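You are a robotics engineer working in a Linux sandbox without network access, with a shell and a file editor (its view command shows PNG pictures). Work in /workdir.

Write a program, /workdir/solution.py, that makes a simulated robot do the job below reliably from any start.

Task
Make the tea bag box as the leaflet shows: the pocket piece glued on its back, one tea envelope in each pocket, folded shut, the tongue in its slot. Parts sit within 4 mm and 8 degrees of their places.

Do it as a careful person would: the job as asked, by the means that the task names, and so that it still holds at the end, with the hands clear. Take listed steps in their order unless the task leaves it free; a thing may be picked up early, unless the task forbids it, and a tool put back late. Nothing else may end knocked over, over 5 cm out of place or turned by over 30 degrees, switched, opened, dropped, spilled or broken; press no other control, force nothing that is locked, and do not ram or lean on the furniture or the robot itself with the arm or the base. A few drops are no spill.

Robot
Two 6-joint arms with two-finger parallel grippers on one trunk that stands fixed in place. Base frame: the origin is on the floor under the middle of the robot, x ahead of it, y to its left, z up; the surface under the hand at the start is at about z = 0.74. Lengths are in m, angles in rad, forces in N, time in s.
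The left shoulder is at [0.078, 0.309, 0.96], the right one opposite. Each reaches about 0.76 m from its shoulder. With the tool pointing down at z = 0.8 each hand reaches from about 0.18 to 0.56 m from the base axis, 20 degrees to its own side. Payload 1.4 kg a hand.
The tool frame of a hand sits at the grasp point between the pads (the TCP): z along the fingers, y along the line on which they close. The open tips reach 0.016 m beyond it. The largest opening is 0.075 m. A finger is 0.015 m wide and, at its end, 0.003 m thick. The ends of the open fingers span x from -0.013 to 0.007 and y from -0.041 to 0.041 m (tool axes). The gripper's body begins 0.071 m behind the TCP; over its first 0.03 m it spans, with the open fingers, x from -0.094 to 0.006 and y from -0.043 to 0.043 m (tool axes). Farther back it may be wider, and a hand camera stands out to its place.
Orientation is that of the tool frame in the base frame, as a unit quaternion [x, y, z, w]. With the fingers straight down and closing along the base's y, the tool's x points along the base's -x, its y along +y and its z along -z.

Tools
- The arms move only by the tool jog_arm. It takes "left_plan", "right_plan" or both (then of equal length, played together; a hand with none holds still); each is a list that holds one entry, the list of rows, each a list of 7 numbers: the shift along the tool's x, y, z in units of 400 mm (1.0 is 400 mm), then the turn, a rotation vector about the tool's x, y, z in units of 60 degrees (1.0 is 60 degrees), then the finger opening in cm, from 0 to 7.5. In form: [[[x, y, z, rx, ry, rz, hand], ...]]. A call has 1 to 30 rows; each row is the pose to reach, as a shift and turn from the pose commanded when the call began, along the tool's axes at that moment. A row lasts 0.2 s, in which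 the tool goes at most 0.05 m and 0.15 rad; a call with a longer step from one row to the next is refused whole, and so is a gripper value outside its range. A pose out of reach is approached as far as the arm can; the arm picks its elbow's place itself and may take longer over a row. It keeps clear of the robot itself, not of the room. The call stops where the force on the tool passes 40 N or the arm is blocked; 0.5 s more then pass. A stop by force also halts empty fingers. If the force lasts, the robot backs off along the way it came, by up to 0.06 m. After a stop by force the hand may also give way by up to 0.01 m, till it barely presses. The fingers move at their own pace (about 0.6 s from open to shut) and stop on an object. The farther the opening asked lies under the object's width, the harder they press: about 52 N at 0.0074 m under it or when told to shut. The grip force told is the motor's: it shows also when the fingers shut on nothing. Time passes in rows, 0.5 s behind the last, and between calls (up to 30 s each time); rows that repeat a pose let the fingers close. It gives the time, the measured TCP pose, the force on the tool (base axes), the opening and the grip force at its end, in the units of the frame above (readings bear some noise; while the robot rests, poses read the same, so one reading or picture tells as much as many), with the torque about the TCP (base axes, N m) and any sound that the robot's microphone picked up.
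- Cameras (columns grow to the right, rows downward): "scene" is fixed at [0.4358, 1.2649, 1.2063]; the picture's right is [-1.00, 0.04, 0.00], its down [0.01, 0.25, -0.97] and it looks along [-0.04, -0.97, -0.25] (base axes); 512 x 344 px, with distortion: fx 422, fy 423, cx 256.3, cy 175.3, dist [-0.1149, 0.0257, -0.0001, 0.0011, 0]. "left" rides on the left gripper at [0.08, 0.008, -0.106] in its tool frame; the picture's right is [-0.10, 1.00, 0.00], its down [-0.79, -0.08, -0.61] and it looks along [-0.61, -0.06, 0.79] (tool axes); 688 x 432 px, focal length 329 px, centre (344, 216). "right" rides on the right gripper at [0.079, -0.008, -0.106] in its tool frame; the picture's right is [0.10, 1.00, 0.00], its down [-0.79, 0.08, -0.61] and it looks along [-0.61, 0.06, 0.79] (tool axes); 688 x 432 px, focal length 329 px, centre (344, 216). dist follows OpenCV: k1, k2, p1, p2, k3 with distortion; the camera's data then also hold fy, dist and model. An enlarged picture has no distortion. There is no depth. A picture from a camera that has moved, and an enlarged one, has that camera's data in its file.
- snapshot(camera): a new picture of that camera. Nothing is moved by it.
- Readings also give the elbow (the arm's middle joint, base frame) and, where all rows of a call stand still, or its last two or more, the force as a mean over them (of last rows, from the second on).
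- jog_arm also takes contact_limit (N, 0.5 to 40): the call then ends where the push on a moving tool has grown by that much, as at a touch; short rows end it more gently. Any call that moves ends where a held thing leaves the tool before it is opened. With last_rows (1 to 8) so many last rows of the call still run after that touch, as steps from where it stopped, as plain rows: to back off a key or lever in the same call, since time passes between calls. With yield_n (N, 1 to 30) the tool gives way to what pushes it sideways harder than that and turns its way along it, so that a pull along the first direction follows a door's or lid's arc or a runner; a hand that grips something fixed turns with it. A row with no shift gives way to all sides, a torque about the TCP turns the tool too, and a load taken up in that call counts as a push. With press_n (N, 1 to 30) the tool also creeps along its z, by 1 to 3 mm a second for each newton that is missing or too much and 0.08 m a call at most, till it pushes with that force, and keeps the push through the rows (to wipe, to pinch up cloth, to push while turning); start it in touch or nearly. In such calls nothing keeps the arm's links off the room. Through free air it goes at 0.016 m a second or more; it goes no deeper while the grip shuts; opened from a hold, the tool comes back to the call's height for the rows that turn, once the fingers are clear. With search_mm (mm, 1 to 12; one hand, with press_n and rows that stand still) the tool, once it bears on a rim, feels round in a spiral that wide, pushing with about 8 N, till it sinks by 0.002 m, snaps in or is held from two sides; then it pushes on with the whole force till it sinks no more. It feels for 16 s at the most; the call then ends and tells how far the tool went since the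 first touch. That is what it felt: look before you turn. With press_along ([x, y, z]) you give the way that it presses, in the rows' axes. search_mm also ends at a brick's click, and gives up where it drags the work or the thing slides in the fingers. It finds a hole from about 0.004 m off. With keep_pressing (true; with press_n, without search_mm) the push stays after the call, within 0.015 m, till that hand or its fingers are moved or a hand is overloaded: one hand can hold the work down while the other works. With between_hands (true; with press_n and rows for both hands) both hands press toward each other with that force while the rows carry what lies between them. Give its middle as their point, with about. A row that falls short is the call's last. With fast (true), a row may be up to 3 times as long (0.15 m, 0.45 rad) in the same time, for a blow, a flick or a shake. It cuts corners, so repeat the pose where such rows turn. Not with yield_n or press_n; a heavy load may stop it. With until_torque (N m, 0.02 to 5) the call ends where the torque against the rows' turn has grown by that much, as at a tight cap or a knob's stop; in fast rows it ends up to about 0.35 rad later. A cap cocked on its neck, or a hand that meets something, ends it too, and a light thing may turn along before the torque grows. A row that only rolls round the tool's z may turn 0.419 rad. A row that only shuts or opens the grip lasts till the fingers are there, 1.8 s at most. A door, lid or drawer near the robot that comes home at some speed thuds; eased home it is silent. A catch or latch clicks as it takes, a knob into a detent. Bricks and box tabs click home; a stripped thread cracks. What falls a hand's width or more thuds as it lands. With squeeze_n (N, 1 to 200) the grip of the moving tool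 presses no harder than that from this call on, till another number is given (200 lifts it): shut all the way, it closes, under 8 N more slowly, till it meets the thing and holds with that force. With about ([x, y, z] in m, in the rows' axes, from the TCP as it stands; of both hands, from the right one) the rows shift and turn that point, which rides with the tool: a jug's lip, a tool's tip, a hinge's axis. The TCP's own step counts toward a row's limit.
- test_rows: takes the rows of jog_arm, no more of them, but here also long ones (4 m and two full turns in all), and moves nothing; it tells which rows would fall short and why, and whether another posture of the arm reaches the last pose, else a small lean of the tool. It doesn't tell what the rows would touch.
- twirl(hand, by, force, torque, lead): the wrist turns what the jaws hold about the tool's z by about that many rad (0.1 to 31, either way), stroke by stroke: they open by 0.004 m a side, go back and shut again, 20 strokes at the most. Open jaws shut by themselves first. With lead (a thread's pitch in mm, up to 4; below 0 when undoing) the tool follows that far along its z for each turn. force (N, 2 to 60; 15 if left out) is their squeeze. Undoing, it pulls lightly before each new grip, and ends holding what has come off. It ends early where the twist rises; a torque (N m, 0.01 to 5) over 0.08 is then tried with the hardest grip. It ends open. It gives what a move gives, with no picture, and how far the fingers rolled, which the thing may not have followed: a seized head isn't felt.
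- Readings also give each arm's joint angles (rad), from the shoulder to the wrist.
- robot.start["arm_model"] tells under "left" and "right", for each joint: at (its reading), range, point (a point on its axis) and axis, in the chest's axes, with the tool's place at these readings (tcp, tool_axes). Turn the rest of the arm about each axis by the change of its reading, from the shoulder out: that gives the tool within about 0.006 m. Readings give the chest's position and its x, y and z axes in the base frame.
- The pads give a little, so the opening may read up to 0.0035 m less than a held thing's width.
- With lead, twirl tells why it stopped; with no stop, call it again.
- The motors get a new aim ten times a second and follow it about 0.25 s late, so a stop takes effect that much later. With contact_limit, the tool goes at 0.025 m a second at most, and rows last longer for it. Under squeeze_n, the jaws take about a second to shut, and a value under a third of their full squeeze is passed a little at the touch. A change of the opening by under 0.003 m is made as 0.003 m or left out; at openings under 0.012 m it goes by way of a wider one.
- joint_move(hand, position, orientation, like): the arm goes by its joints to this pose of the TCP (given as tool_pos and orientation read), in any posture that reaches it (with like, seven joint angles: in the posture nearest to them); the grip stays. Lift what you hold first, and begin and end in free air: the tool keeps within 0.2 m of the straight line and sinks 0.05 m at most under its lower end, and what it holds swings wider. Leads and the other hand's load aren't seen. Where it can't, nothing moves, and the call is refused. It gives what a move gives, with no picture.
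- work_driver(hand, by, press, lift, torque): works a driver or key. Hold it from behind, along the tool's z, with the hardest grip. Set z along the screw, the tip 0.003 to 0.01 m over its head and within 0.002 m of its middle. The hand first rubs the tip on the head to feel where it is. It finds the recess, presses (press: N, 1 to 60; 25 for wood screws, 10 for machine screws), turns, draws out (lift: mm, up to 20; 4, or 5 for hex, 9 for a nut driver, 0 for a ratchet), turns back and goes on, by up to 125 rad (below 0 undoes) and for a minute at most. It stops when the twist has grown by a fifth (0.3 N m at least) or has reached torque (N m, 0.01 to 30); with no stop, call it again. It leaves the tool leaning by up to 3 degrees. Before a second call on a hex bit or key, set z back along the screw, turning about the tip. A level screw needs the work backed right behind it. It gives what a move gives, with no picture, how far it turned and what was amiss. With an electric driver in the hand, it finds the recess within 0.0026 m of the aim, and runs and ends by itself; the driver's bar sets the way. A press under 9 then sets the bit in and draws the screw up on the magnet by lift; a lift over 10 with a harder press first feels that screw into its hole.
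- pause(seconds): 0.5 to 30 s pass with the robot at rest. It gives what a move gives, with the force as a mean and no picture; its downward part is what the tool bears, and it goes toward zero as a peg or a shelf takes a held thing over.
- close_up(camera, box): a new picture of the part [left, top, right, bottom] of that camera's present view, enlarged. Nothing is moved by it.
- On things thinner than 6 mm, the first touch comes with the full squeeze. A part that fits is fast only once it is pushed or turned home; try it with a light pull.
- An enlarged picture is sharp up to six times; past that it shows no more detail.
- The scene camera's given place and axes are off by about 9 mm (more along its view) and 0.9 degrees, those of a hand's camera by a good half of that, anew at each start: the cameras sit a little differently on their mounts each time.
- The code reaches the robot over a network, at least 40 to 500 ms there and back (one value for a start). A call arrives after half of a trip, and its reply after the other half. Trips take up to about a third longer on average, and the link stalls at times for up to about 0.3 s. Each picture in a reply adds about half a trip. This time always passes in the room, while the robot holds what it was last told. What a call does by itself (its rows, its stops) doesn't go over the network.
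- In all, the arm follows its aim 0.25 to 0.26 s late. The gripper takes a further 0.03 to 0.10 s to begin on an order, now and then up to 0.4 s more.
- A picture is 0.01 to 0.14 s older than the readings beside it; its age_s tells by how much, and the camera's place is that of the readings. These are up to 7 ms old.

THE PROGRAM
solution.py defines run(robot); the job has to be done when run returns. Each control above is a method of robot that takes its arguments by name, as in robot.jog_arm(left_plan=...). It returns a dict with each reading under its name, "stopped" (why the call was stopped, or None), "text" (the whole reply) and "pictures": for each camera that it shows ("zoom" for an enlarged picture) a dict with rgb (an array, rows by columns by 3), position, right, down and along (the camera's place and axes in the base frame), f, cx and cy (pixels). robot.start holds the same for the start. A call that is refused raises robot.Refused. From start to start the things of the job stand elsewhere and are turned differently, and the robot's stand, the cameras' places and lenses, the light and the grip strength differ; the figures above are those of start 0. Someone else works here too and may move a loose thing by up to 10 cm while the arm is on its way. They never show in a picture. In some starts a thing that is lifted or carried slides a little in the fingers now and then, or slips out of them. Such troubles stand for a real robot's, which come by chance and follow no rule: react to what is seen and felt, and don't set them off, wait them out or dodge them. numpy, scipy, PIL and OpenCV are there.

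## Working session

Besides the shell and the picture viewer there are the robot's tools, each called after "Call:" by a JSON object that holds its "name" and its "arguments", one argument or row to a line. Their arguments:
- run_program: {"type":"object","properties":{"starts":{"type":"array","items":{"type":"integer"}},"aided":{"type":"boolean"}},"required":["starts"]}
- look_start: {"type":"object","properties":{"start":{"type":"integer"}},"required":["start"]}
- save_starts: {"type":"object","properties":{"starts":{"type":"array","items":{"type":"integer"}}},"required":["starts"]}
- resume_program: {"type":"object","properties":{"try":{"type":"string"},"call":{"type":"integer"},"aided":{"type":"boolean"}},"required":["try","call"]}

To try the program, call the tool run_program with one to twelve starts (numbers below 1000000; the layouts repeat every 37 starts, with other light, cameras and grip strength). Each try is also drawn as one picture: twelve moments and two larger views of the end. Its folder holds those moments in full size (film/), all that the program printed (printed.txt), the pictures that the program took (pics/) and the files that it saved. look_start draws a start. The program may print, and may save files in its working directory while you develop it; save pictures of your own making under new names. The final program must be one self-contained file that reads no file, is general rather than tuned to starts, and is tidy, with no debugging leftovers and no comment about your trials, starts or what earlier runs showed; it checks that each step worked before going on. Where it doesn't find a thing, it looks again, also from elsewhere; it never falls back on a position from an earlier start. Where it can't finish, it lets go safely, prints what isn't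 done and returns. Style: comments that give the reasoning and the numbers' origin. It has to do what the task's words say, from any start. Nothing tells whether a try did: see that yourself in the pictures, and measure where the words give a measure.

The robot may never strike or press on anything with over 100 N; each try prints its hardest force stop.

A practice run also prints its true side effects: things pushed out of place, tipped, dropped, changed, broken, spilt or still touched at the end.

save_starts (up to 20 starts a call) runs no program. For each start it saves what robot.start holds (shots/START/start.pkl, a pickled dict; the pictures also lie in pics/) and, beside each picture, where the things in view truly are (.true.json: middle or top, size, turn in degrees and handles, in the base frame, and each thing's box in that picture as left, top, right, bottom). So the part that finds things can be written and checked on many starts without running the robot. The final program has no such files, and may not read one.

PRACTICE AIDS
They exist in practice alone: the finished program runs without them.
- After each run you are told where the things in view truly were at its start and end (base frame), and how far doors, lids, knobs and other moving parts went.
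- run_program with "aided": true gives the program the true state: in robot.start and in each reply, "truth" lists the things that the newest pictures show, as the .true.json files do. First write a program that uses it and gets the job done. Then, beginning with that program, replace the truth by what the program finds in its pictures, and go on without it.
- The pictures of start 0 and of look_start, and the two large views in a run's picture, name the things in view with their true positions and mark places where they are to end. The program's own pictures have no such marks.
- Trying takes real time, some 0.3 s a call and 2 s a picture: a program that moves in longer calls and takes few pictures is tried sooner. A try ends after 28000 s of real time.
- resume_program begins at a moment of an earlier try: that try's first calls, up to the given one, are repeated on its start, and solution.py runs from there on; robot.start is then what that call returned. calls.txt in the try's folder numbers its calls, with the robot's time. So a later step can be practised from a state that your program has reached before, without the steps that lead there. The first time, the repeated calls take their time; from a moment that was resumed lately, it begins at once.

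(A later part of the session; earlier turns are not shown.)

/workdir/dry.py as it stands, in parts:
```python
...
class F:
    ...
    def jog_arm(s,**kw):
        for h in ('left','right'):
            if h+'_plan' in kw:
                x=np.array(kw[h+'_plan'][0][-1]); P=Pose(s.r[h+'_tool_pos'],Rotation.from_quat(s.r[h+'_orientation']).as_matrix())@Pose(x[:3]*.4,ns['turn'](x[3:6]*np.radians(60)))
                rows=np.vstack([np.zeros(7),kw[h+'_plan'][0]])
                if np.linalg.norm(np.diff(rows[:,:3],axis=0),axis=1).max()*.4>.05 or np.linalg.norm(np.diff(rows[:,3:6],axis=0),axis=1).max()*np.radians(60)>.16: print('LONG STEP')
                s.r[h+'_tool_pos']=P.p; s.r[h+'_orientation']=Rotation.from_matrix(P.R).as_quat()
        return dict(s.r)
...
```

```bash
cd /workdir && cat src/l_job.py devkit.py; cat src/h_glue.py
```

```text
# ------------------------------------------------------------------------------------------------
# The job. Each step starts from what is known of the things, so after some trouble the hands back off,
# the things are looked for anew, and the step is simply taken again.
# ------------------------------------------------------------------------------------------------
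class Job(Folder):
    def steps(self):
        """What each step does, the things that it needs, and the step."""
        return [("find the things", [], self.survey),
                ("lay the pocket piece ready", ["box", "piece"], self.lay_piece),
                ("spread the glue", ["box"], self.glue),
                ("set the pocket piece on the back", ["box", "piece"], self.join),
                *((f"put the {name} envelope in", ["box", name], lambda name=name: self.fill(name)) for name in ORDER),
                ("slide the envelopes home", ["box"], self.seat_envelopes),
                ("fold the box shut", ["box"], self.shut)]

    def join(self):
        """The bond is tried by the first lift of the box, so that belongs to this step."""
        if not self.glued:
            self.place_piece()
        self.present_box()

    def back_off(self):
        """Forget what has slipped out, and take both hands up and away from what they were at."""
        for arm in self.arms.values():
            arm.rest()
            for name in [name for name, (hand, _) in self.held.items() if hand == arm.hand]:
                if not arm.gripping:
                    del self.held[name]
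                    arm.load = np.zeros((0, 3))
            if not len(arm.load) and arm.opening > 0:
                arm.fingers(7.5)
            arm.goal, arm.trim = arm.pose, np.zeros(6)
            ways = [arm.goal.shifted(Z * 0.04), arm.goal @ back(0.04)]
            for away in ways if len(arm.load) else ways[::-1]:
                if arm.goal.p[2] < 0.9 and arm.room(away) > 0:
                    arm.go(away, step=0.008)
                    break

    def recover(self, names):
        self.back_off()
        self.angles[:TONGUE] = np.minimum(self.angles[:TONGUE], SPRUNG)
        if self.where.get("box"):
            self.put("box", self.where["box"])
        if "box" in self.held:
            arm, pose = self.arms[self.held["box"][0]], self.arms[self.held["box"][0]].pose @ self.held["box"][1]
            places = sorted(self.places(), key=lambda p: np.linalg.norm(p.minus(pose) * (1, 1, 1, 0, 0, 0.1)))
            pose = first_good(places, lambda p: self.room.ease(arm, [self.tool_for("box", p)], ("table",)), "set the box down")
            self.carry_box(pose)
            self.set_down(pose)
        for arm in (self.left, self.right, self.left):      # either may be in the other's way
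            with contextlib.suppress(Trouble):
                self.park(arm)
        free = [arm for arm in self.arms.values() if not len(arm.load)]
        lost = [name for name in names if name not in self.held and not (name == "piece" and self.glued)]
        if self.angles[BOTTOM] < 15:
            self.find(lost, free)
        elif not self.find_folded(self.folding_hands(self.where["box"])[1]):
            self.find(lost, free)
            self.find_folded(self.folding_hands(self.where["box"])[1])
        for arm in free:
            self.park(arm)

    def finish(self):
        """Whatever is still held is lowered until it rests and let go, and both hands are taken clear."""
        def release(name):
            arm = self.arms[self.held[name][0]]
            height = (arm.pose @ arm.load)[:, 2].min() - TABLE
            arm.go(arm.goal.shifted(Z * -height), step=0.005, contact_limit=6)
            self.let_go(name, None)

        for action, *arguments in [(self.back_off,), *((release, name) for name in self.held), (self.park, self.left), (self.park, self.right)]:
                action(*arguments)

    def attempt(self, what, needs, step):
        """Whether a step has worked within five attempts. Besides the troubles that are looked out for, a call
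        may be refused or a fit may fail on an odd picture: the answer is the same for all."""
        for again in range(5):
            try:
                if again:
                    self.recover(needs)
                step()
                return True
            except Exception as trouble:
                note("TROUBLE" if isinstance(trouble, Trouble) else "CRASH", what, trouble, tr(*HING, "piece", "envelope", "glue"), traceback.format_exc().split("\n")[-6:-2])  # DEV
                print(f"Trying to {what}: {trouble}.")
        return False

    def work(self):
        steps = self.steps()
        del steps[:getattr(self, "first", 0)]  # DEV
        while steps and self.attempt(*steps[0]):
            note("DONE", steps[0][0], tr("box", "piece", "envelope", "glue")); ck(self, f"s{10 - len(steps)}")  # DEV
            del steps[0]
        self.finish()
        print("Not done: " + "; ".join(what for what, _, _ in steps) + "." if steps else "The box is made.")

# ---------------- DEV HARNESS ----------------
import pickle,base64,zlib,traceback,sys,time
np.set_printoptions(precision=2,suppress=True,linewidth=200)
_out=open('out.txt','w'); _R=[None]
def note(*a):
    r=_R[0]; print('#%d t%.0f'%(r.n,r.t),*[(' '.join(str(x).split()) if isinstance(x,np.ndarray) else round(float(x),4) if isinstance(x,(float,np.floating)) else x) for x in a],file=_out,flush=True)
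class Log:
    def __init__(s,robot,n=0):
        s.r=robot; s.start=robot.start; s.Refused=robot.Refused; s.log=[]; s.n=n; s.t=robot.start.get('time',0); s.truth=robot.start.get('truth'); s.pics=0
    def __getattr__(s,name):
        def f(**kw):
            s.n+=1; r=getattr(s.r,name)(**kw); s.t=r.get('time',s.t)
            if r.get('truth'): s.truth=r['truth']
            ex=[l for l in r['text'].split('\n') if not l.startswith(('time','left','right','chest','taken','stops so far')) and 'times; it has' not in l or 'out of reach' in l]
            if ex: note('   !!',ex)
            s.log.append((s.n,name,kw,{k:v for k,v in r.items() if k not in('pictures','text')})); return r
        return f
def things():
    T=_R[0].truth or []; return T['things'] if isinstance(T,dict) else T
def tr(*names):
    return ' '.join(t['name'].split()[-1]+'='+(str(t['now']) if 'now' in t else '%s/%s/%s'%(np.array(t['centre'])*1000,t.get('yaw'),t.get('tilt'))) for t in things() if any(t['name'].endswith(n) for n in names))
HING=('box','bottom','front','top','flap','tongue')
def enc(o):
    if isinstance(o,Pose): return ('POSE',o.p,o.R)
    if isinstance(o,dict): return {k:enc(v) for k,v in o.items()}
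    if isinstance(o,(list,tuple)): return type(o)(enc(v) for v in o)
    return o
def dec(o):
    if isinstance(o,tuple) and len(o)==3 and isinstance(o[0],str) and o[0]=='POSE': return Pose(o[1],o[2])
    if isinstance(o,dict): return {k:dec(v) for k,v in o.items()}
    if isinstance(o,(list,tuple)): return type(o)(dec(v) for v in o)
    return o
def armstate(a): return enc({k:v for k,v in vars(a).items() if k not in('robot','chain')})
def ck(job,tag):
    st=dict(n=_R[0].n,t=_R[0].t,model=job.model_,arms={h:armstate(a) for h,a in job.arms.items()},blocks=enc(job.room.blocks),
            job=enc({k:v for k,v in vars(job).items() if k not in('robot','arms','left','right','room','model_','pictured')}))
    pickle.dump(st,open(f'ck_{tag}.pkl','wb')); note('== checkpoint',tag)
def restore(cls,robot,st):
    job=cls.__new__(cls); job.robot=robot; job.arms={}; job.model_=st['model']
    for h in('left','right'):
        a=job.arms[h]=Arm.__new__(Arm); a.robot=robot; a.chain=Chain(st['model'],h); vars(a).update(dec(st['arms'][h]))
    job.left,job.right=job.arms['left'],job.arms['right']; job.room=Room(job.arms); job.room.blocks=dec(st['blocks']); vars(job).update(dec(st['job'])); job.pictured={}; return job
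_views=[]
_vinit=View.__init__
def _vi(s,arm,picture,whole=None):
    _vinit(s,arm,picture,whole); _views.append(dict(n=_R[0].n,zoom=whole is not None,hand=arm.hand,arm=armstate(arm),pos=list(picture['position']),truth=_R[0].truth))
if 'OFFLINE' not in globals(): View.__init__=_vi
def scene(tag,p,w=70):
    robot=_R[0]; c=JOB[0].model_['scene']; d=np.array(p)-c['position']; z=d@c['along']; W,H=c['size']
    u=c['cx']+c['f']*(d@c['right'])/z; v=c['cy']+c['f']*(d@c['down'])/z; hh=w*H/W
    u=np.clip(u,w,W-w); v=np.clip(v,hh,H-hh)
    robot.close_up(camera='scene',box=[int(u-w),int(v-hh),int(u+w),int(v+hh)]); note(tag,tr(*HING))
JOB=[None]; DEBUG=False; TOPVIEW=False
def run(robot):
    cls=globals().get('Job',Bench)
    if CHECKPOINT:
        st=pickle.loads(zlib.decompress(base64.b64decode(CHECKPOINT))); robot=_R[0]=Log(robot,st['n']); robot.t=st['t']; job=restore(cls,robot,st)
    else:
        robot=_R[0]=Log(robot); job=cls(robot); c=robot.start['pictures']['scene']
        job.model_={k:robot.start[k] for k in('arm_model','chest position','chest axes')}
        job.model_['scene']={**{k:v for k,v in c.items() if k!='rgb'},'size':c['rgb'].shape[1::-1]}
    JOB[0]=job
    try: main(job)
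    except Exception: note('CRASH',traceback.format_exc())
    finally: note('end cpu',time.process_time()); pickle.dump({'model':job.model_,'log':robot.log,'views':_views},open('log.pkl','wb'))
def topview(job,arm=None):
    arm=arm or job.left; box=job.where['box']; c=box@vec(-82,0,0); ahead=heading(c-arm.chain.base)
    poses=[facing(c,pointing(ahead+y,p),d) for d in(.2,.23) for p in(-20,-10,0,10,20) for y in(0,20,-20,40,-40,60,-60,80,-80)]
    poses=sorted(poses,key=lambda p:np.linalg.norm((box.inv()@(p@arm.mount()).p-vec(-100,0,200))*(1,.6,.5)))
    job.room.travel(arm,first_good(poses,lambda p:job.room.ease(arm,[p]),'topview')); view=job.look(arm)
    z=job.enlarge(view, box@(np.array([(u,v,0) for u in(-127,-40) for v in(-42,42)])*MM))
    b,s=locate([view],BOX,'card',box,(.003,.003,.003,.02,.02,.02)); z.hide(b@PIECE.points,None,3); b,s=locate([z],BLANK,'card',b,(.003,.003,.003,.02,.02,.02),(12,8,5,3,2)); o=[]
    for vs in (range(-35,-25),range(25,35)):
        us=np.arange(-48,-41,.05); px=z.pixels(b@(np.array([[(u,y,1.2) for u in us] for y in vs]).reshape(-1,3)*MM))
        g=gaussian_filter1d(map_coordinates(z.rgb[...,0].astype(float),[px[:,1],px[:,0]],order=1).reshape(len(vs),-1).mean(0),2,order=1); o+=[us[np.argmax(g)]+44.5,g.max()]
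    note('PIECE OFFSET',round(s,2),'cam',b.inv()@view.camera.p/MM,'u',(o[0]+o[2])/2,'yaw',np.degrees((o[0]-o[2])/60),np.array(o[1::2]))
def edge(job,down=0):
    arm=job.left; view=job.look(arm); job.gauge_blank(view); b=job.where['box']; P=arm.pose@job.held['piece'][1]; o=[]
    h=1.2+(0 if down else (b.inv()@P@vec(-44.5,0,0))[2]/MM)
    z=job.enlarge(view,b@np.array([vec(-44.5,-39,h),vec(-44.5,39,h)]))
    for vs in (range(-35,-25),range(25,35)):
        us=np.arange(-48,-41,.05); px=z.pixels(b@(np.array([[(u,y,h) for u in us] for y in vs]).reshape(-1,3)*MM))
        g=gaussian_filter1d(map_coordinates(z.rgb[...,0].astype(float),[px[:,1],px[:,0]],order=1).reshape(len(vs),-1).mean(0),2,order=1); o+=[us[np.argmax(g)]+44.5,g.max()]
    return np.array(o[::2])
def strip(job,down=0):
    arm=job.left; view=job.look(arm); job.gauge_blank(view); b=job.where['box']; P=arm.pose@job.held['piece'][1]; o=[]
    h=35.6+(0 if down else (b.inv()@P@vec(44.5,0,0))[2]/MM)
    z=job.enlarge(view,b@np.array([vec(44.5,-39,h),vec(44.5,39,h),vec(44.5,0,h-36)]))
    for vs in (range(-30,-20),range(20,30)):
        us=np.arange(38,51,.05); px=z.pixels(b@(np.array([[(u,y,h) for u in us] for y in vs]).reshape(-1,3)*MM))
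        g=gaussian_filter1d(map_coordinates(z.rgb[...,0].astype(float),[px[:,1],px[:,0]],order=1).reshape(len(vs),-1).mean(0),2,order=1); o+=[us[np.argmin(g)]-44.5]
    return np.array(o)


# ------------------------------------------------------------------------------------------------
# Steps 1 and 2 of the leaflet: the pocket piece is glued on the back panel.
# ------------------------------------------------------------------------------------------------
# Across the pleats from above, with the camera at either end.
TOP_GRIPS = [Pose(vec(12, 0, 22), pointing(yaw, pitch)) for pitch in (0, 15, -15, 28) for yaw in (0, 180)]
# The same for placing the piece: leaning so, the camera sees the blank's far end between the fingers.
PLACING_GRIPS = [Pose(vec(11, 0, 23), pointing(yaw, pitch)) for pitch in (12, 19) for yaw in (0, 180)]
# Glue goes on in rows of dots (9 mm wide), well inside the piece's plate: v of two rows and of spare ones, and u of the dots.
ROWS, DOTS = (-18, 18, 0, -28, 28, -9, 9), range(-25, 26, 10)
OPEN_TIME = 280     # s; the glue dries in about 300 (measured), without changing its look


def upright_grip(pitch):
    """Across the standing piece's pleats. Its plate is wider than the open hand, so the fingers'
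    slanting edge (47 degrees off their line) has to pass it, by 6 mm."""
    u = max(0.7 * pitch - 29.5, -19.5)
    return grip_at(HEEL, vec(u, 0, max(11, 6 + (u + 44.5) * np.tan(np.radians(47 - pitch)))), 180, pitch - 90)


class Gluer(Hands):
    def __init__(self, robot):
        super().__init__(robot)
        self.rows = list(ROWS)      # those that are still bare
        self.dabbed = {}            # the others, with the time at which each was made

    def placing_grips(self, blank, least=0.1):
        """The grips with which the left hand can set the piece on the blank, if that has this pose, and still can
        if the piece turns by 7 degrees between the pads."""
        eases = [(self.room.ease(self.left, [(blank @ g @ hinged(TIP, a)).shifted(Z * h) for a in (-7, 7) for h in (0.005, 0.03)]
                                 + [blank @ g @ back(0.04)], ("box", "table"), 0.075), g) for g in PLACING_GRIPS]
        return [g for ease, g in eases if ease > 0.3] or [g for ease, g in eases if ease > least]

    def fetch_blank(self):
        """If the blank is out of the left hand's easy reach, the shut fingertips drag it nearer. They press on its
        middle (u = 25) unless there is glue, and go 12 mm farther, since the arm gives by that much."""
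        footprint = dotted(BLANK.points)

        def tips(pose, u, arm):
            point = pose @ vec(u, 0, 0)
            return grip_at(HEEL, point, heading(point - arm.chain.base), 20)

        for attempt in range(5):
            blank, bare = self.where["box"], len(self.rows) == len(ROWS)
            if self.placing_grips(blank, 0.3 if bare and attempt < 4 else 0.1):
                return
            shifts = sorted((vec(x, y, 0) for x in range(-160, 161, 20) for y in range(-160, 161, 20) if x or y), key=np.linalg.norm)
            options = [(d + 0.012 * unit(d), u, arm) for d in shifts
                       if self.clear_of(blank.shifted(d) @ footprint, ("box",)) > 0.005 and self.placing_grips(blank.shifted(d - 0.01 * unit(d)), 0.3)
                       for u in (25, 65, -66, 115)[not bare:] for arm in self.arms.values()]
            shift, u, arm = first_good(options, lambda o: self.room.ease(o[2], [
< truncated lines 244-254 >
...ank.shifted((arm.pose @ HEEL - blank @ vec(u, 0, 0)) * (1, 1, 0)))
                arm.go(arm.goal.shifted(Z * 0.05))
                self.sight(self.close_look(arm, "box"), "box")
            self.park(arm)
        raise Trouble("the blank cannot be brought within reach")

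    def lay_piece(self):
        """The piece stands on its end: it is laid on its back, so that it can be taken from above."""
        self.fetch_blank()
        self.lay_ready("piece", (0.32, 0.2), self.left, self.placing_grips(self.where["box"]),
                       [upright_grip(pitch) for pitch in (45, 40, 35, 30, 25, 20, 16, 12, 8, 4, 0, -4)], TOP_GRIPS)

    def take_bottle(self):
        self.find_bottle()
        arm, bottle = self.left, self.where["bottle"]
        ahead = heading(bottle.p - arm.chain.base) - bottle.yaw
        grip = self.approach(arm, "bottle", [Pose(vec(0, 0, 82), pointing(ahead + yaw, pitch))
                                             for yaw in (0, -20, 20, -40) for pitch in (30, 38, 22, 45)], 0.04)
        arm.creep(self.where["bottle"] @ grip, step=0.015)
        arm.settle(0.001)
        # The bottle is round: its frame is turned so that -x faces the camera.
        self.where["bottle"] = Pose(self.where["bottle"].p, about(Z, heading(arm.pose.R[:, 1]) - 90))
        self.put("hole", self.where["bottle"])
        self.close_on(arm, "bottle")
        taken = arm.pose
        arm.creep(arm.goal.shifted(Z * 0.05), step=0.012)
        self.look_past("bottle", "hole")
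        # The way back is the way out, so that the errors of the arm and of the camera cancel.
        self.bottle_home, self.hole_seen = taken @ self.held["bottle"][1], self.where["hole"].p

    def white(self, view, points):
        """The share of these points of the blank at which glue shows."""
        return sample(cv2.dilate(view.mask("white"), np.ones((3, 3), np.uint8)), view.pixels(self.where["box"] @ np.array(points)), 0).mean()

    def wet_rows(self, ahead=90):
        """The rows that will still be wet so many seconds from now; placing the piece takes about 90."""
        return [v for v, time in self.dabbed.items() if self.left.time + ahead - time < OPEN_TIME]

    def check_rows(self):
        """Strike out the rows in which less than 4 dots show."""
        view = self.close_look(self.left, "box")
        self.sight(view, "box")
        for v in self.wet_rows():
            dots = np.array([self.white(view, [vec(u + a, v + b, 1) for a in (-2, 0, 2) for b in (-2, 0, 2)]) for u in DOTS])
            note("  dots", v, dots)  # DEV
            if np.sum(dots > 0.4) < 4:
                del self.dabbed[v]

    def glue(self):
        """See to it that there are two wet rows, as long as there is room for more, and that the bottle is back."""
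        def wanted():
            return len(self.wet_rows()) < 2 and self.rows

        while wanted() or "bottle" in self.held:
            if "bottle" not in self.held:
                self.take_bottle()
            while wanted():
                self.dab_row()
            self.return_bottle()
            self.check_rows()
        if not self.wet_rows():
            raise Trouble("there is no wet glue on the blank")

    def dab_row(self):
        """The glue flows where the nozzle is within 4 mm of the card. A nozzle that slides on the card may stick the
        blank to the table, so each dot is dabbed on from above. For the first one the nozzle comes down by
        steps until a drop shows, and for the others it goes just below that height."""
        arm, v = self.left, self.rows[0]

        def tip():
            return self.where["box"].inv() @ (arm.pose @ self.held["bottle"][1]).p

        def nozzle(u, w):
            return self.tool_for("bottle", Pose(self.where["box"] @ vec(u, v, w), about(Z, ahead)))

        ahead = heading(self.where["box"].p - arm.chain.base)
        for _ in range(4):
            self.room.travel(arm, nozzle(DOTS[0], 40))
            if self.look_past("bottle", "box") < 0.01:
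                break
        arm.creep(nozzle(DOTS[0], 10), step=0.015)
        arm.settle(0.001)
        del self.rows[0]
        heights = [10]
        for w in np.arange(7.5, -5, -1.2):
            arm.creep(nozzle(DOTS[0], w))
            view = self.look(arm)
            heights.append(tip()[2] / MM)
            drop = self.white(view, [tip() * (1, 1, 0) + vec(a, b, 0) for a in range(-5, 6) for b in range(-5, 6)])
            note("  drop", w, heights[-1], drop, arm.force)  # DEV
            if drop > 0.3:
                break
        else:
            raise Trouble("no glue flows")
        w = min(heights[-1] - 0.5, np.mean(heights[-2:]) - 1.4)
        for last, u in zip(DOTS, DOTS[1:]):
            arm.go(nozzle(last, w + 10), nozzle(u, w + 10), nozzle(u, w), step=0.006)
            for _ in range(4):
                if tip()[2] / MM < w + 0.3:
                    break
                arm.go(arm.goal.shifted(Z * -0.001))
            note("  dab", w, tip() / MM, arm.force)  # DEV
        arm.go(nozzle(DOTS[-1], 20))
        self.dabbed[v] = arm.time

    def return_bottle(self):
        """The cap has 1.3 mm of play in the hole. Where it bears on the rim, 10 mm higher than at home,
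        places round about are tried."""
        arm = self.left

        def home():
            moved = (self.where["hole"].p - self.hole_seen) * (1, 1, 0)
            raised = max(0, self.hole_seen[2] - self.bottle_home.p[2])      # it may have slid as it was lifted
            return self.bottle_home.shifted(moved * (np.linalg.norm(moved) > 0.004) + Z * raised)

        for _ in range(5):
            self.room.travel(arm, self.tool_for("bottle", home().shifted(Z * 0.045)))
            arm.settle()
            if self.look_past("bottle", "hole") < 0.003:
                break
        for offset in [np.zeros(3)] + [about(Z, a) @ vec(r, 0, 0) for r in (2, 4) for a in (0, 180, 90, 270, 45, 225, 135, 315)]:
            arm.creep(self.tool_for("bottle", home().shifted(offset + Z * 0.013)), step=0.008)
            arm.settle()
            arm.press(2, 0.02)
            short = (arm.pose @ self.held["bottle"][1]).p - home().p
            note("  home", offset / MM, short / MM, arm.force)  # DEV
            if short[2] < 0.0045:
                break
            arm.go(arm.goal.shifted(Z * 0.008), step=0.008)
            self.check_held("bottle")
        else:
            raise Trouble("the bottle does not go into its holder")
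        self.put("hole", None)
        self.let_go("bottle", self.stance("bottle", arm.pose @ self.held["bottle"][1])[1])
        self.sight(self.look(arm), "bottle")

    def hover(self, name, other, place, stages):
        """Bring a held thing down over its place, place(), by stages (height, tolerance). At each it is
        moved until a picture shows it that near."""
        arm, points = self.arms[self.held[name][0]], self.whole(name)
        self.room.travel(arm, self.tool_for(name, place().shifted(Z * stages[0][0])))
        for height, within in stages:
            for k in range(6):
                arm.creep(self.tool_for(name, place().shifted(Z * height)), step=0.015)
                arm.settle(within / 3)
                self.look_past(name, other)
                miss = arm.pose @ self.held[name][1] @ points - place().shifted(Z * height) @ points
                note("  hover", height, np.linalg.norm(miss[:, :2], axis=1).mean() / MM, miss.mean(0) / MM)  # DEV
                if np.linalg.norm(miss[:, :2], axis=1).mean() < within * (1 + k / 4):
                    break
            else:
                raise Trouble(f"the {name} cannot be brought to its place")

    def gauge_piece(self):
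        """Measure the held piece closely, by the end of its plate that shows against the bare table."""
        arm, view = self.left, self.look(self.left)
        self.check_held("piece", view)
        held, camera = self.held["piece"][1], arm.mount()
        end = 44.5 * np.sign((held.inv() @ camera.p)[0])
        zoom = self.enlarge(view, held @ np.array([vec(end, -39, 0), vec(end, 39, 0), vec(end / 3, 0, 0)]), camera)
        x, shares = fit([(v, shape, "card", lambda x, shape=shape: (held.nudged(x) @ shape.points, camera))
                         for v, shape in ((view, PIECE), (zoom, PLATE))], [0.002] * 3 + [0.02] * 3, ROUGH[1:])
        note("  gauge", shares, x[:3] / MM, np.degrees(x[3:]))  # DEV
        if shares.min() < 0.3:
            raise Trouble("the piece is not to be made out in the hand")
        self.held["piece"] = (arm.hand, held.nudged(x))

    def gauge_blank(self, view):
        """The same for the blank under the piece. Its creases do not show, so its far end is measured."""
        box = self.where["box"]
        far = (TONGUE_END, -95) if (box.inv() @ view.camera.p)[0] > 0 else (140, FRONT_END)
        zoom = self.enlarge(view, box @ np.array([vec(u, v, 0) for u in far for v in (-40, 40)]))
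        views = [self.past(v, "piece") for v in (view, zoom)]
        box = locate(views[:1], BLANK, "card", box, UNMOVED)[0]
        box, share = locate(views, BLANK, "card", box, [0.003] * 3 + [0.015] * 3, ROUGH[1:])
        note("  blank", share, box.minus(self.where["box"])[:3] @ box.R / MM)  # DEV
        if share < 0.6:
            raise Trouble("the blank is not to be made out")
        self.put("box", box)

    def post_watch(self):
        """Set the right hand's camera to look across the blank, as nearly square to it as the arms allow."""
        arm, box = self.right, self.where["box"]
        beside = np.concatenate([self.left.bulk()] + [balls for h in (0, 0.04) for balls in self.left.balls(
            self.left.joints_for(self.tool_for("piece", box.shifted(Z * h))))]) + vec(0, 0, 0, 35)
        poses = [facing(box @ vec(15, 0, 15), pointing(box.yaw + side + skew, pitch, roll), distance)
                 for skew in (0, 12, -12, 24, -24, 36, -36, 48, -48, 60, -60) for side in (90, -90)
                 for pitch in (33, 24, 42) for distance in (0.3, 0.35, 0.4) for roll in (0, 25, -25)]
        self.room.travel(arm, first_good(poses, lambda p: self.room.ease(arm, [p], beside=beside) / 1.5, "watch the piece"))

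    def gauge_across(self, piece):
        """The piece's pose on the blank, put right by the right hand's camera, which has both in one picture. It
        shows the very ways in which the piece can slide between the pads: along the blank, up, and tilting."""
        def placed(u, w, tilt, roll=0.0):
            return piece.nudged(np.array((u, 0, w, roll, tilt, 0)))

        view, box = self.look(self.right), self.where["box"]
        box, camera = locate([view.without(PIECE, box @ piece @ PIECE.points)], FACE, "face", box, [0.005] * 3 + [0.02] * 3)[0], view.camera
        rough = fit([(view.without(BLANK, box @ BLANK.points), PIECE, "card", lambda x: (box @ placed(*x) @ PIECE.points, camera))],
                    (0.005, 0.005, 0.1), ROUGH)[0]
        piece = placed(*rough)
        ends = [self.enlarge(view, box @ FACE.points[part]) for part in (FACE.points[:, 0] < -0.1, FACE.points[:, 0] > 0.16)]
        close = self.enlarge(view, box @ piece @ PIECE.points)
        box, flat = locate([v.without(PIECE, box @ piece @ PIECE.points) for v in (view, close, *ends)],
                           FACE, "face", box, [0.003] * 3 + [0.02] * 3, ROUGH[2:])
        # The piece hangs 0.35 mm farther from this camera than the other one has it (measured).
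        farther = box @ Pose(vec(0, -0.35 * np.sign((box.inv() @ camera.p)[1]), 0))
        x, sharpness = match_piece(close, close.without(BLANK, box @ BLANK.points), lambda x: farther @ placed(*x) @ PIECE.points,
                                   np.array((0.004, 0.004, 0.07, 0.025)))
        note("  across", flat, sharpness, piece.p / MM, rough[:2] / MM, np.degrees(rough[2]), x[:2] / MM, np.degrees(x[2:]), "cam", box.inv() @ view.camera.p / MM)  # DEV
        if flat < 0.6 or sharpness < 0.28:
            raise Trouble("the piece is not to be made out from the side")
        return placed(*x[:3])

    def gauge_both(self):
        """The left hand's camera tells how the blank lies crosswise, and the right one's all the rest."""
        arm = self.left
        if not arm.gripping:
            raise Trouble("the piece has slipped out")
        self.gauge_blank(self.look(arm))
        tool = self.where["box"].inv() @ arm.pose
        self.held["piece"] = (arm.hand, tool.inv() @ self.gauge_across(tool @ self.held["piece"][1]))

    def line_up(self):
        """The plate is only 3 mm shorter than the back panel, and if it lies 1 mm off along the blank, its edge
        keeps a wing from folding. The arm cannot be set that closely, so it comes down again and again
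        until it happens to stop right."""
        arm, corners = self.left, PLATE.points[:4]

        def miss():
            return (self.where["box"].inv() @ arm.pose @ self.held["piece"][1] @ corners - corners) / MM

        for k in range(30):
            arm.alight(self.tool_for("piece", self.where["box"].shifted(Z * 0.007)))
            within = 0.25 + 0.015 * k
            if k % 5 == 4 or np.abs(miss()[:, 0]).max() < within + 0.2:
                self.gauge_both()
                note("  line up", k, miss()[:, 0], miss().mean(0), miss()[:, 2])  # DEV
                if np.all(np.abs(miss() - (0, 0, 6.5)) < (within, 1.5, 2.5)):
                    return
        raise Trouble("the piece cannot be brought to its place")

    def place_piece(self):
        arm = self.left
        if "bottle" in self.held:
            self.glue()
        self.lay_piece()
        self.glue()
        self.take(arm, "piece", self.placing_grips(self.where["box"]))
        aside = first_good([arm.goal.shifted(Z * h) for h in (0.06, 0.04, 0.02)],       # above its own shadow
                           lambda p: self.room.ease(arm, [p]), "raise the piece")
        arm.go(aside, step=0.01)
        self.gauge_piece()
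        for _ in range(4):
            self.room.travel(arm, self.tool_for("piece", self.where["box"].shifted(Z * 0.025)))
            if self.sight(self.past(self.look(arm), "piece"), "box") < 0.01:
                break
        self.post_watch()
        self.gauge_both()
        self.line_up()
        if not self.wet_rows(30):
            raise Trouble("the glue has dried")
        # The glue takes hold within seconds of the first touch, however the piece stands then: so the
        # piece is not pushed into it but let go from these few mm, and falls flat.
        aimed = self.where["box"].inv() @ arm.pose @ self.held["piece"][1]; side = (self.held["piece"][1].inv() @ arm.mount().p)[0]  # DEV
        self.let_go("piece", None, 0.04)
        self.glued = True
        self.put("box", self.stance("box", self.where["box"])[1])
        with contextlib.suppress(Trouble): note("PIECE OFFSET aimed", aimed.p / MM, "camera end", side, "dropped", self.gauge_across(Pose(aimed.p * Y, about(Z, aimed.yaw))))  # DEV
```

```bash
cd /workdir && sed -n '186,193p' runs/115_start83/calls.txt; cat > solution.py <<'EOF'
def run(robot):
    def f(cm, **o):
        r = robot.jog_arm(left_plan=[[[0,0,0,0,0,0,cm]]*2], **o)
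        print(cm, r['left_width'], r['left_gripper_force'], r['left_force'], [l for l in r['text'].split('\n') if not l.startswith(('time','left','right','chest','taken','stops'))])
    robot.snapshot(camera='left')
    for cm in (6.81, 6.73, 6.66, 6.58, 6.5, 6.42, 6.34, 6.26):
        f(cm, squeeze_n=7); f(cm, squeeze_n=7)
        robot.snapshot(camera='left')
        f(7.5)
EOF
```

```text
186 275.9 s snapshot
187 277.1 s jog_arm
188 278.2 s jog_arm
189 279.3 s jog_arm
190 280.4 s jog_arm
191 282.3 s jog_arm
192 283.5 s jog_arm
193 284.8 s jog_arm
```

Call:
{"name": "resume_program", "arguments": {
  "try": "115_start83",
  "call": 190
}}

```text
start 83: the program ran to its end; ended at 314 s after 33 calls; force stops 0; side effects: cozy pockets broken; picture: runs/117_start83/film.png
truly, at the start (base frame, m): tea bag box middle [0.388, -0.107, 0.741], turned -68.0 degrees; pleated pocket piece middle [0.327, 0.202, 0.792], turned -71.0 degrees; tea envelope middle [0.475, -0.322, 0.782], turned -82.0 degrees; tea envelope middle [0.296, -0.346, 0.782], turned -82.0 degrees; tea envelope middle [0.386, -0.334, 0.782], turned -82.0 degrees; glue board middle [0.381, 0.22, 0.765], turned -71.0 degrees; craft glue middle [0.462, 0.247, 0.814], turned -71.0 degrees; sachet board middle [0.386, -0.334, 0.753], turned -82.0 degrees; linen tray middle [0.575, 0.465, 0.76], turned -90.0 degrees; tea towel middle [0.576, 0.467, 0.761], its own corners [[0.457, 0.538, 0.747], [0.457, 0.382, 0.759], [0.693, 0.396, 0.747], [0.693, 0.537, 0.747]], 32% lying open; tea bag box bottom middle [0.327, -0.131, 0.741], turned to 0.0 degrees (shut 90.0, open 0.0); tea bag box top middle [0.449, -0.082, 0.741], turned to 0.0 degrees (shut 90.0, open 0.0); tea bag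 box front middle [0.268, -0.155, 0.741], turned to 0.0 degrees (shut 90.0, open 0.0); tea bag box flap middle [0.481, -0.069, 0.741], turned to 0.0 degrees (shut 90.0, open 0.0); tea bag box tongue middle [0.499, -0.062, 0.741], turned to 0.0 degrees (shut 90.0, open 0.0)
truly, at the end (base frame, m): tea bag box middle [0.389, -0.09, 0.741], turned -67.0 degrees; pleated pocket piece middle [0.327, 0.201, 0.792], turned -71.0 degrees; tea envelope middle [0.475, -0.322, 0.782], turned -82.0 degrees; tea envelope middle [0.296, -0.346, 0.782], turned -82.0 degrees; tea envelope middle [0.386, -0.334, 0.782], turned -82.0 degrees; glue board middle [0.381, 0.22, 0.765], turned -71.0 degrees; craft glue middle [0.462, 0.247, 0.814], turned -71.0 degrees; sachet board middle [0.386, -0.334, 0.753], turned -82.0 degrees; tea bag box top middle [0.45, -0.065, 0.741], turned to 0.0 degrees (shut 90.0, open 0.0); tea bag box flap middle [0.482, -0.051, 0.741], turned to -0.0 degrees (shut 90.0, open 0.0); tea bag box tongue middle [0.5, -0.044, 0.741], turned to -0.0 degrees (shut 90.0, open 0.0); tea bag box bottom middle [0.329, -0.115, 0.741], turned to 0.0 degrees (shut 90.0, open 0.0); tea bag box front middle [0.27, -0.14, 0.741], turned to -0.0 degrees (shut 90.0, open 0.0); linen tray middle [0.575, 0.465, 0.76], turned -90.0 degrees; tea towel middle [0.576, 0.467, 0.761], its own corners [[0.457, 0.538, 0.747], [0.457, 0.382, 0.759], [0.693, 0.396, 0.747], [0.693, 0.537, 0.747]], 32% lying open; leaflet middle [0.672, -0.036, 0.873], turned -94.0 degrees
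truly, parts that move: tea bag box bottom turns from 90 (shut) to 0 (open) degrees: 0 at the start, 0 to 0 on the way, 0 at the end; tea bag box top turns from 90 (shut) to 0 (open) degrees: 0 at the start, 0 to 0 on the way, 0 at the end; tea bag box front turns from 90 (shut) to 0 (open) degrees: 0 at the start, 0 to 0 on the way, -0 at the end; tea bag box flap turns from 90 (shut) to 0 (open) degrees: 0 at the start, 0 to 0 on the way, -0 at the end; tea bag box tongue turns from 90 (shut) to 0 (open) degrees: 0 at the start, 0 to 0 on the way, -0 at the end
6.81 0.0686 0.1 [0.4, -1.2, 0.3] []
6.81 0.0686 0.2 [-0.3, 0.7, -0.5] []
7.5 0.0746 0.1 [0.2, -1.2, -0.4] []
6.73 0.0676 0.0 [-0.1, -0.7, -0.6] []
6.73 0.0676 0.1 [-0.2, -0.1, -0.3] []
7.5 0.0746 0.2 [-0.1, -0.1, 1.5] []
6.66 0.0676 0.1 [0.9, 0.9, 0.1] []
6.66 0.0676 0.0 [-0.2, -0.4, 1.0] []
7.5 0.0746 0.0 [0.1, -0.1, -0.2] []
6.58 0.0657 5.4 [-0.1, 0.1, -0.1] []
6.58 0.0657 5.0 [0.4, 0.9, -0.2] []
7.5 0.0746 0.1 [0.2, -0.5, -0.5] []
6.5 0.0617 32.1 [-0.2, 0.5, 0.3] ['heard: crack', 'stopped in row 2 (left hand): the held thing left the tool; the commanded pose is now the measured one']
6.5 0.0654 0.1 [-0.4, 0.3, 0.0] []
7.5 0.075 0.0 [0.5, 0.0, 0.1] []
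6.42 0.0638 2.5 [-0.2, 1.0, -0.1] []
6.42 0.0638 3.2 [0.2, -0.1, -0.2] []
7.5 0.0748 0.1 [0.1, -0.1, 0.4] []
6.34 0.0648 0.2 [0.1, 0.1, -0.8] []
6.34 0.0648 0.1 [0.5, -0.6, 0.2] []
7.5 0.0748 0.0 [-0.1, -0.5, -0.2] []
6.26 0.0631 6.4 [-0.4, 0.9, 0.2] []
6.26 0.0631 7.1 [0.1, 0.1, -0.8] []
7.5 0.075 0.1 [0.4, -0.2, 0.3] []
```

```bash
cd /workdir; ls runs | tail -14; for r in 107 108 109 110 111 112 113 114; do d=$(ls -d runs/${r}_* | head -1); echo "== $d"; sed -n '/^def main/,$p' $d/solution.py | head -24; done 2>/dev/null | cut -c1-200 | head -150
```

```text
114_start79
115_start72
115_start74
115_start79
115_start82
115_start83
115_start84
115_start85
115_start86
115_start87
115_start88
116_start74
116_start83
117_start83
== runs/107_start79
== runs/108_start79
== runs/109_start79
== runs/110_start79
== runs/111_start79
== runs/112_start79
== runs/113_start79
== runs/114_start79
```

```bash
cd /workdir && for r in 108 109 110 111 112 113 114; do d=$(ls -d runs/${r}_* | head -1); echo "== $d"; wc -l $d/solution.py | cut -d' ' -f1; tail -22 $d/solution.py | cut -c1-190 | grep -v "^CHECKPOINT" | tail -16; head -c 700 $d/printed.txt; done
```

```text
== runs/108_start79
15
import numpy as np
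def run(robot):
    rng=np.random.default_rng(0); y=0
    def f(cm,n=2,dy=0,**o):
        r=robot.jog_arm(left_plan=[[[0,dy/400,0,0,0,0,cm]]*n],**o)
        return r
    for n in (4,5,6,7,7.9,8):
        out=[]
        for k in range(12):
            cm=6.76-(n+5)/70.3
            r=f(cm,squeeze_n=n); t=r['text']; r2=f(cm); t+=r2['text']
            out.append(f"{r['left_width']*1000:.1f}/{r['left_gripper_force']:.1f}>{r2['left_width']*1000:.1f}/{r2['left_gripper_force']:.1f}"+(' CRACK' if 'crack' in t else '')+(' LEFT' if '
            if 'crack' in t or r2['left_width']<0.0668: print(n,out); return
            f(7.5); ny=rng.uniform(-2.5,2.5); f(7.5,dy=ny-y); y=ny
        print(n,' '.join(out))
4 ['68.3/4.2>68.3/3.7', '65.8/48.9>66.1/0.1 CRACK LEFT']
== runs/109_start79
15
import numpy as np
def run(robot):
    rng=np.random.default_rng(0); y=0
    def f(cm,n=2,dy=0,**o):
        r=robot.jog_arm(left_plan=[[[0,dy/400,0,0,0,0,cm]]*n],**o)
        return r
    f(7.5,squeeze_n=200)
    for cm in (6.86,6.82,6.79,6.76,6.74,6.72,6.70,6.68,6.66):
        out=[]
        for k in range(8):
            r=f(cm); t=r['text']; r2=f(cm); t+=r2['text']
            out.append(f"{r['left_width']*1000:.1f}/{r['left_gripper_force']:.1f}>{r2['left_width']*1000:.1f}/{r2['left_gripper_force']:.1f}"+(' CRACK' if 'crack' in t else '')+(' LEFT' if '
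            if 'crack' in t or r2['left_width']<0.0668: print(cm,out); return
            f(7.5); ny=rng.uniform(-2.5,2.5); f(7.5,dy=ny-y); y=ny
        print(cm,' '.join(out))
6.86 68.9/1.1>68.6/1.3 68.9/1.2>68.9/0.4 68.9/0.6>68.9/0.8 69.2/0.1>69.2/0.2 69.2/0.8>69.2/0.6 68.9/0.7>68.9/0.6 68.9/0.7>68.9/0.0 69.2/1.1>69.2/0.2
6.82 68.6/3.1>68.6/2.9 68.3/2.0>68.3/2.5 68.3/3.0>68.3/2.1 68.6/2.8>68.6/3.0 68.6/2.6>68.6/2.4 68.6/2.7>68.6/2.6 68.6/2.6>68.6/2.5 68.3/2.4>68.3/2.6
6.79 67.5/10.5>67.5/9.9 LEFT 67.5/10.4>67.5/10.5 67.5/11.0>67.5/9.7 LEFT 67.5/10.1>67.5/10.2 LEFT 67.5/9.9>67.5/9.7 LEFT 67.5/10.0>67.5/10.2 LEFT 67.5/10.1>67.5/9.7 LEFT 67.5/10.0>67.5/10.2 LEFT
6.76 ['67.5/0.1>67.5/0.1 CRACK LEFT']
== runs/110_start79
17
def run(robot):
    def f(cm,n=2,dz=0,**o):
        return robot.jog_arm(left_plan=[[[0,0,dz/400,0,0,0,cm]]*n],**o)
    def s(r): return f"{r['left_width']*1000:.1f}/{r['left_gripper_force']:.1f}"+('C' if 'crack' in r['text'] else '')+('L' if 'left the' in r['text'] else '')
    f(7.5,dz=-40,squeeze_n=200)
    out=[]
    for mm in (73,72,71,70,69,68.5,68.2,67.9,67.6,67.3,67,66.5,66,65):
        t=f(7.5)['time']; r=f(mm/10); out.append(f"{mm}:{s(r)}({r['time']-t:.1f})")
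    print('air',' '.join(out))
    f(7.5); f(7.5,dz=40); f(7.5)
    for mm in (68.2,68.1,68.05,68.0,67.95,67.9,67.85,67.8):
        out=[]
        for k in range(3):
            t=f(7.5)['time']; r=f(mm/10,1); out.append(s(r)+f"({r['time']-t:.1f})"+'>'+s(robot.pause(seconds=.5))+'>'+s(robot.pause(seconds=.5)))
        print(mm,' '.join(out))
        if 'C' in ''.join(out): break
air 73:74.5/0.0(0.9) 72:74.5/0.0(1.0) 71:71.4/0.0(0.9) 70:69.4/0.1(1.2) 69:68.6/0.0(1.0) 68.5:68.6/0.0(1.2) 68.2:68.6/0.0(1.2) 67.9:67.5/0.1(1.0) 67.6:67.5/0.0(1.2) 67.3:67.5/0.0(1.2) 67:66.4/0.0(1.0) 66.5:66.4/0.2(1.2) 66:65.5/0.0(1.2) 65:65.5/0.1(1.2)
68.2 67.5/9.4(1.2)>67.5/9.6>67.5/10.1 67.5/9.4(1.4)>67.5/8.9>67.5/9.7 68.3/2.4(0.9)>68.6/2.7>68.6/2.2
68.1 68.3/2.5(1.0)>68.6/2.7>68.6/2.9 68.3/2.6(0.8)>68.6/2.5>68.6/2.3 68.6/2.1(1.2)>68.6/3.0>68.6/2.9
68.05 68.3/2.8(0.8)>68.6/2.6>68.6/2.5 68.6/2.3(1.2)>68.6/2.8>68.6/3.0 68.6/2.6(1.0)>68.6/2.4>68.6/2.6
68.0 68.6/2.3(0.9)>68.6/2.5>68.6/2.5 68.6/2.4(0.9)>68.6/2.2>68.6/3.4 68.6/2.1(1.0)>68.6/2.5>68.6/2.9
67.95 67.5/9.6L(1.0)>67.5/10.2>67.5/9.7 == runs/111_start79
14
import numpy as np, collections
PLAN=[(7,6.79,110)]
def run(robot):
    rng=np.random.default_rng(1); y=0
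    def f(cm,n=2,dy=0,**o):
        return robot.jog_arm(left_plan=[[[0,dy/400,0,0,0,0,cm]]*n],**o)
    for n,cm,count in PLAN:
        H=collections.Counter()
        for k in range(count):
            r=f(cm,squeeze_n=n); t=r['text']; r2=f(cm); t+=r2['text']
            H[f"{r['left_width']*1000:.1f}/{r['left_gripper_force']/2:.0f}x2>{r2['left_width']*1000:.1f}/{r2['left_gripper_force']/2:.0f}x2"+('L' if 'left the' in t else '')]+=1
            if 'crack' in t or r2['left_width']<0.0668: print('DAMAGE',n,cm,k,r['left_width'],r['left_gripper_force'],r2['left_width'],r2['left_gripper_force'],dict(H)); return
            ny=rng.uniform(-2.5,2.5); f(7.5,1); f(7.5,1,dy=ny-y); y=ny
        print(n,cm,dict(H))
7 6.79 {'68.3/2x2>68.3/2x2': 13, '67.5/4x2>67.5/5x2': 3, '67.5/4x2>67.5/4x2': 15, '67.5/5x2>67.5/5x2': 3, '67.5/5x2>67.5/5x2L': 1, '67.5/5x2>67.5/4x2': 5, '68.3/1x2>68.3/2x2': 1, '69.2/0x2>69.2/0x2': 18, '67.2/6x2>67.2/6x2': 1, '68.9/0x2>68.9/0x2': 48, '67.2/5x2>67.2/5x2L': 2}
== runs/112_start79
14
import numpy as np, collections
PLAN=[(7,6.77,60),(7,6.75,60),(7,6.73,60),(7,6.70,60),(7,6.67,60)]
def run(robot):
    rng=np.random.default_rng(1); y=0
    def f(cm,n=2,dy=0,**o):
        return robot.jog_arm(left_plan=[[[0,dy/400,0,0,0,0,cm]]*n],**o)
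    for n,cm,count in PLAN:
        H=collections.Counter()
        for k in range(count):
            r=f(cm,squeeze_n=n); t=r['text']; r2=f(cm); t+=r2['text']
            H[f"{r['left_width']*1000:.1f}/{r['left_gripper_force']/2:.0f}x2>{r2['left_width']*1000:.1f}/{r2['left_gripper_force']/2:.0f}x2"+('L' if 'left the' in t else '')]+=1
            if 'crack' in t or r2['left_width']<0.0668: print('DAMAGE',n,cm,k,r['left_width'],r['left_gripper_force'],r2['left_width'],r2['left_gripper_force'],dict(H)); return
            ny=rng.uniform(-2.5,2.5); f(7.5,1); f(7.5,1,dy=ny-y); y=ny
        print(n,cm,dict(H))
DAMAGE 7 6.77 3 0.0675 0.0 0.0675 0.1 {'68.3/2x2>68.3/2x2': 1, '67.5/4x2>67.5/5x2': 1, '67.5/5x2>67.5/5x2': 1, '67.5/0x2>67.5/0x2': 1}
== runs/113_start79
14
import numpy as np, collections
PLAN=[(7,6.79,120)]
def run(robot):
    rng=np.random.default_rng(1); y=0
    def f(cm,n=2,dy=0,**o):
        return robot.jog_arm(left_plan=[[[0,dy/400,0,0,0,0,cm]]*n],**o)
    for n,cm,count in PLAN:
        H=collections.Counter()
        for k in range(count):
            f(7.12,1,squeeze_n=n); r=f(cm); t=r['text']; r2=f(cm); t+=r2['text']
            H[f"{r['left_width']*1000:.1f}/{r['left_gripper_force']/2:.0f}x2>{r2['left_width']*1000:.1f}/{r2['left_gripper_force']/2:.0f}x2"+('L' if 'left the' in t else '')]+=1
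            if 'crack' in t or r2['left_width']<0.0668: print('DAMAGE',n,cm,k,r['left_width'],r['left_gripper_force'],r2['left_width'],r2['left_gripper_force'],dict(H)); return
            ny=rng.uniform(-2.5,2.5); f(7.5,1); f(7.5,1,dy=ny-y); y=ny
        print(n,cm,dict(H))
DAMAGE 7 6.79 13 0.0675 0.0 0.0675 0.0 {'68.3/2x2>68.3/2x2': 2, '67.5/5x2>67.5/5x2L': 9, '67.5/4x2>67.5/5x2': 1, '68.0/3x2>68.0/3x2': 1, '67.5/0x2>67.5/0x2': 1}
== runs/114_start79
14
import numpy as np, collections
PLAN=[(7,6.81,40),(4,6.80,50),(4,6.79,70),(7,6.79,120)]
def run(robot):
    rng=np.random.default_rng(2); y=0
    def f(cm,n=2,dy=0,**o):
        return robot.jog_arm(left_plan=[[[0,dy/400,0,0,0,0,cm]]*n],**o)
    for n,cm,count in PLAN:
        H=collections.Counter()
        for k in range(count):
            r=f(cm,squeeze_n=n); t=r['text']; r2=f(cm); t+=r2['text']
            H[f"{r['left_width']*1000:.1f}/{r['left_gripper_force']/2:.0f}x2>{r2['left_width']*1000:.1f}/{r2['left_gripper_force']/2:.0f}x2"+('L' if 'left the' in t else '')]+=1
            if 'crack' in t or r2['left_width']<0.0668: print('DAMAGE',n,cm,k,r['left_width'],r['left_gripper_force'],r2['left_width'],r2['left_gripper_force'],dict(H)); return
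            ny=rng.uniform(-2.5,2.5); f(7.5,1); f(7.5,1,dy=ny-y); y=ny
        print(n,cm,dict(H))
7 6.81 {'68.3/2x2>68.3/2x2': 2, '67.5/4x2>67.5/4x2': 17, '68.3/2x2>68.3/2x2L': 12, '68.6/1x2>68.6/1x2': 1, '67.5/5x2>67.5/5x2': 4, '67.5/5x2>67.5/4x2': 2, '69.2/0x2>69.2/0x2': 1, '67.5/4x2>67.5/5x2': 1}
DAMAGE 4 6.8 26 0.0678 0.1 0.0678 0.0 {'67.5/4x2>67.5/4x2': 11, '68.3/2x2>68.3/2x2': 10, '67.5/4x2>67.5/5x2': 3, '67.5/5x2>67.5/4x2': 2, '67.8/0x2>67.8/0x2': 1}
```

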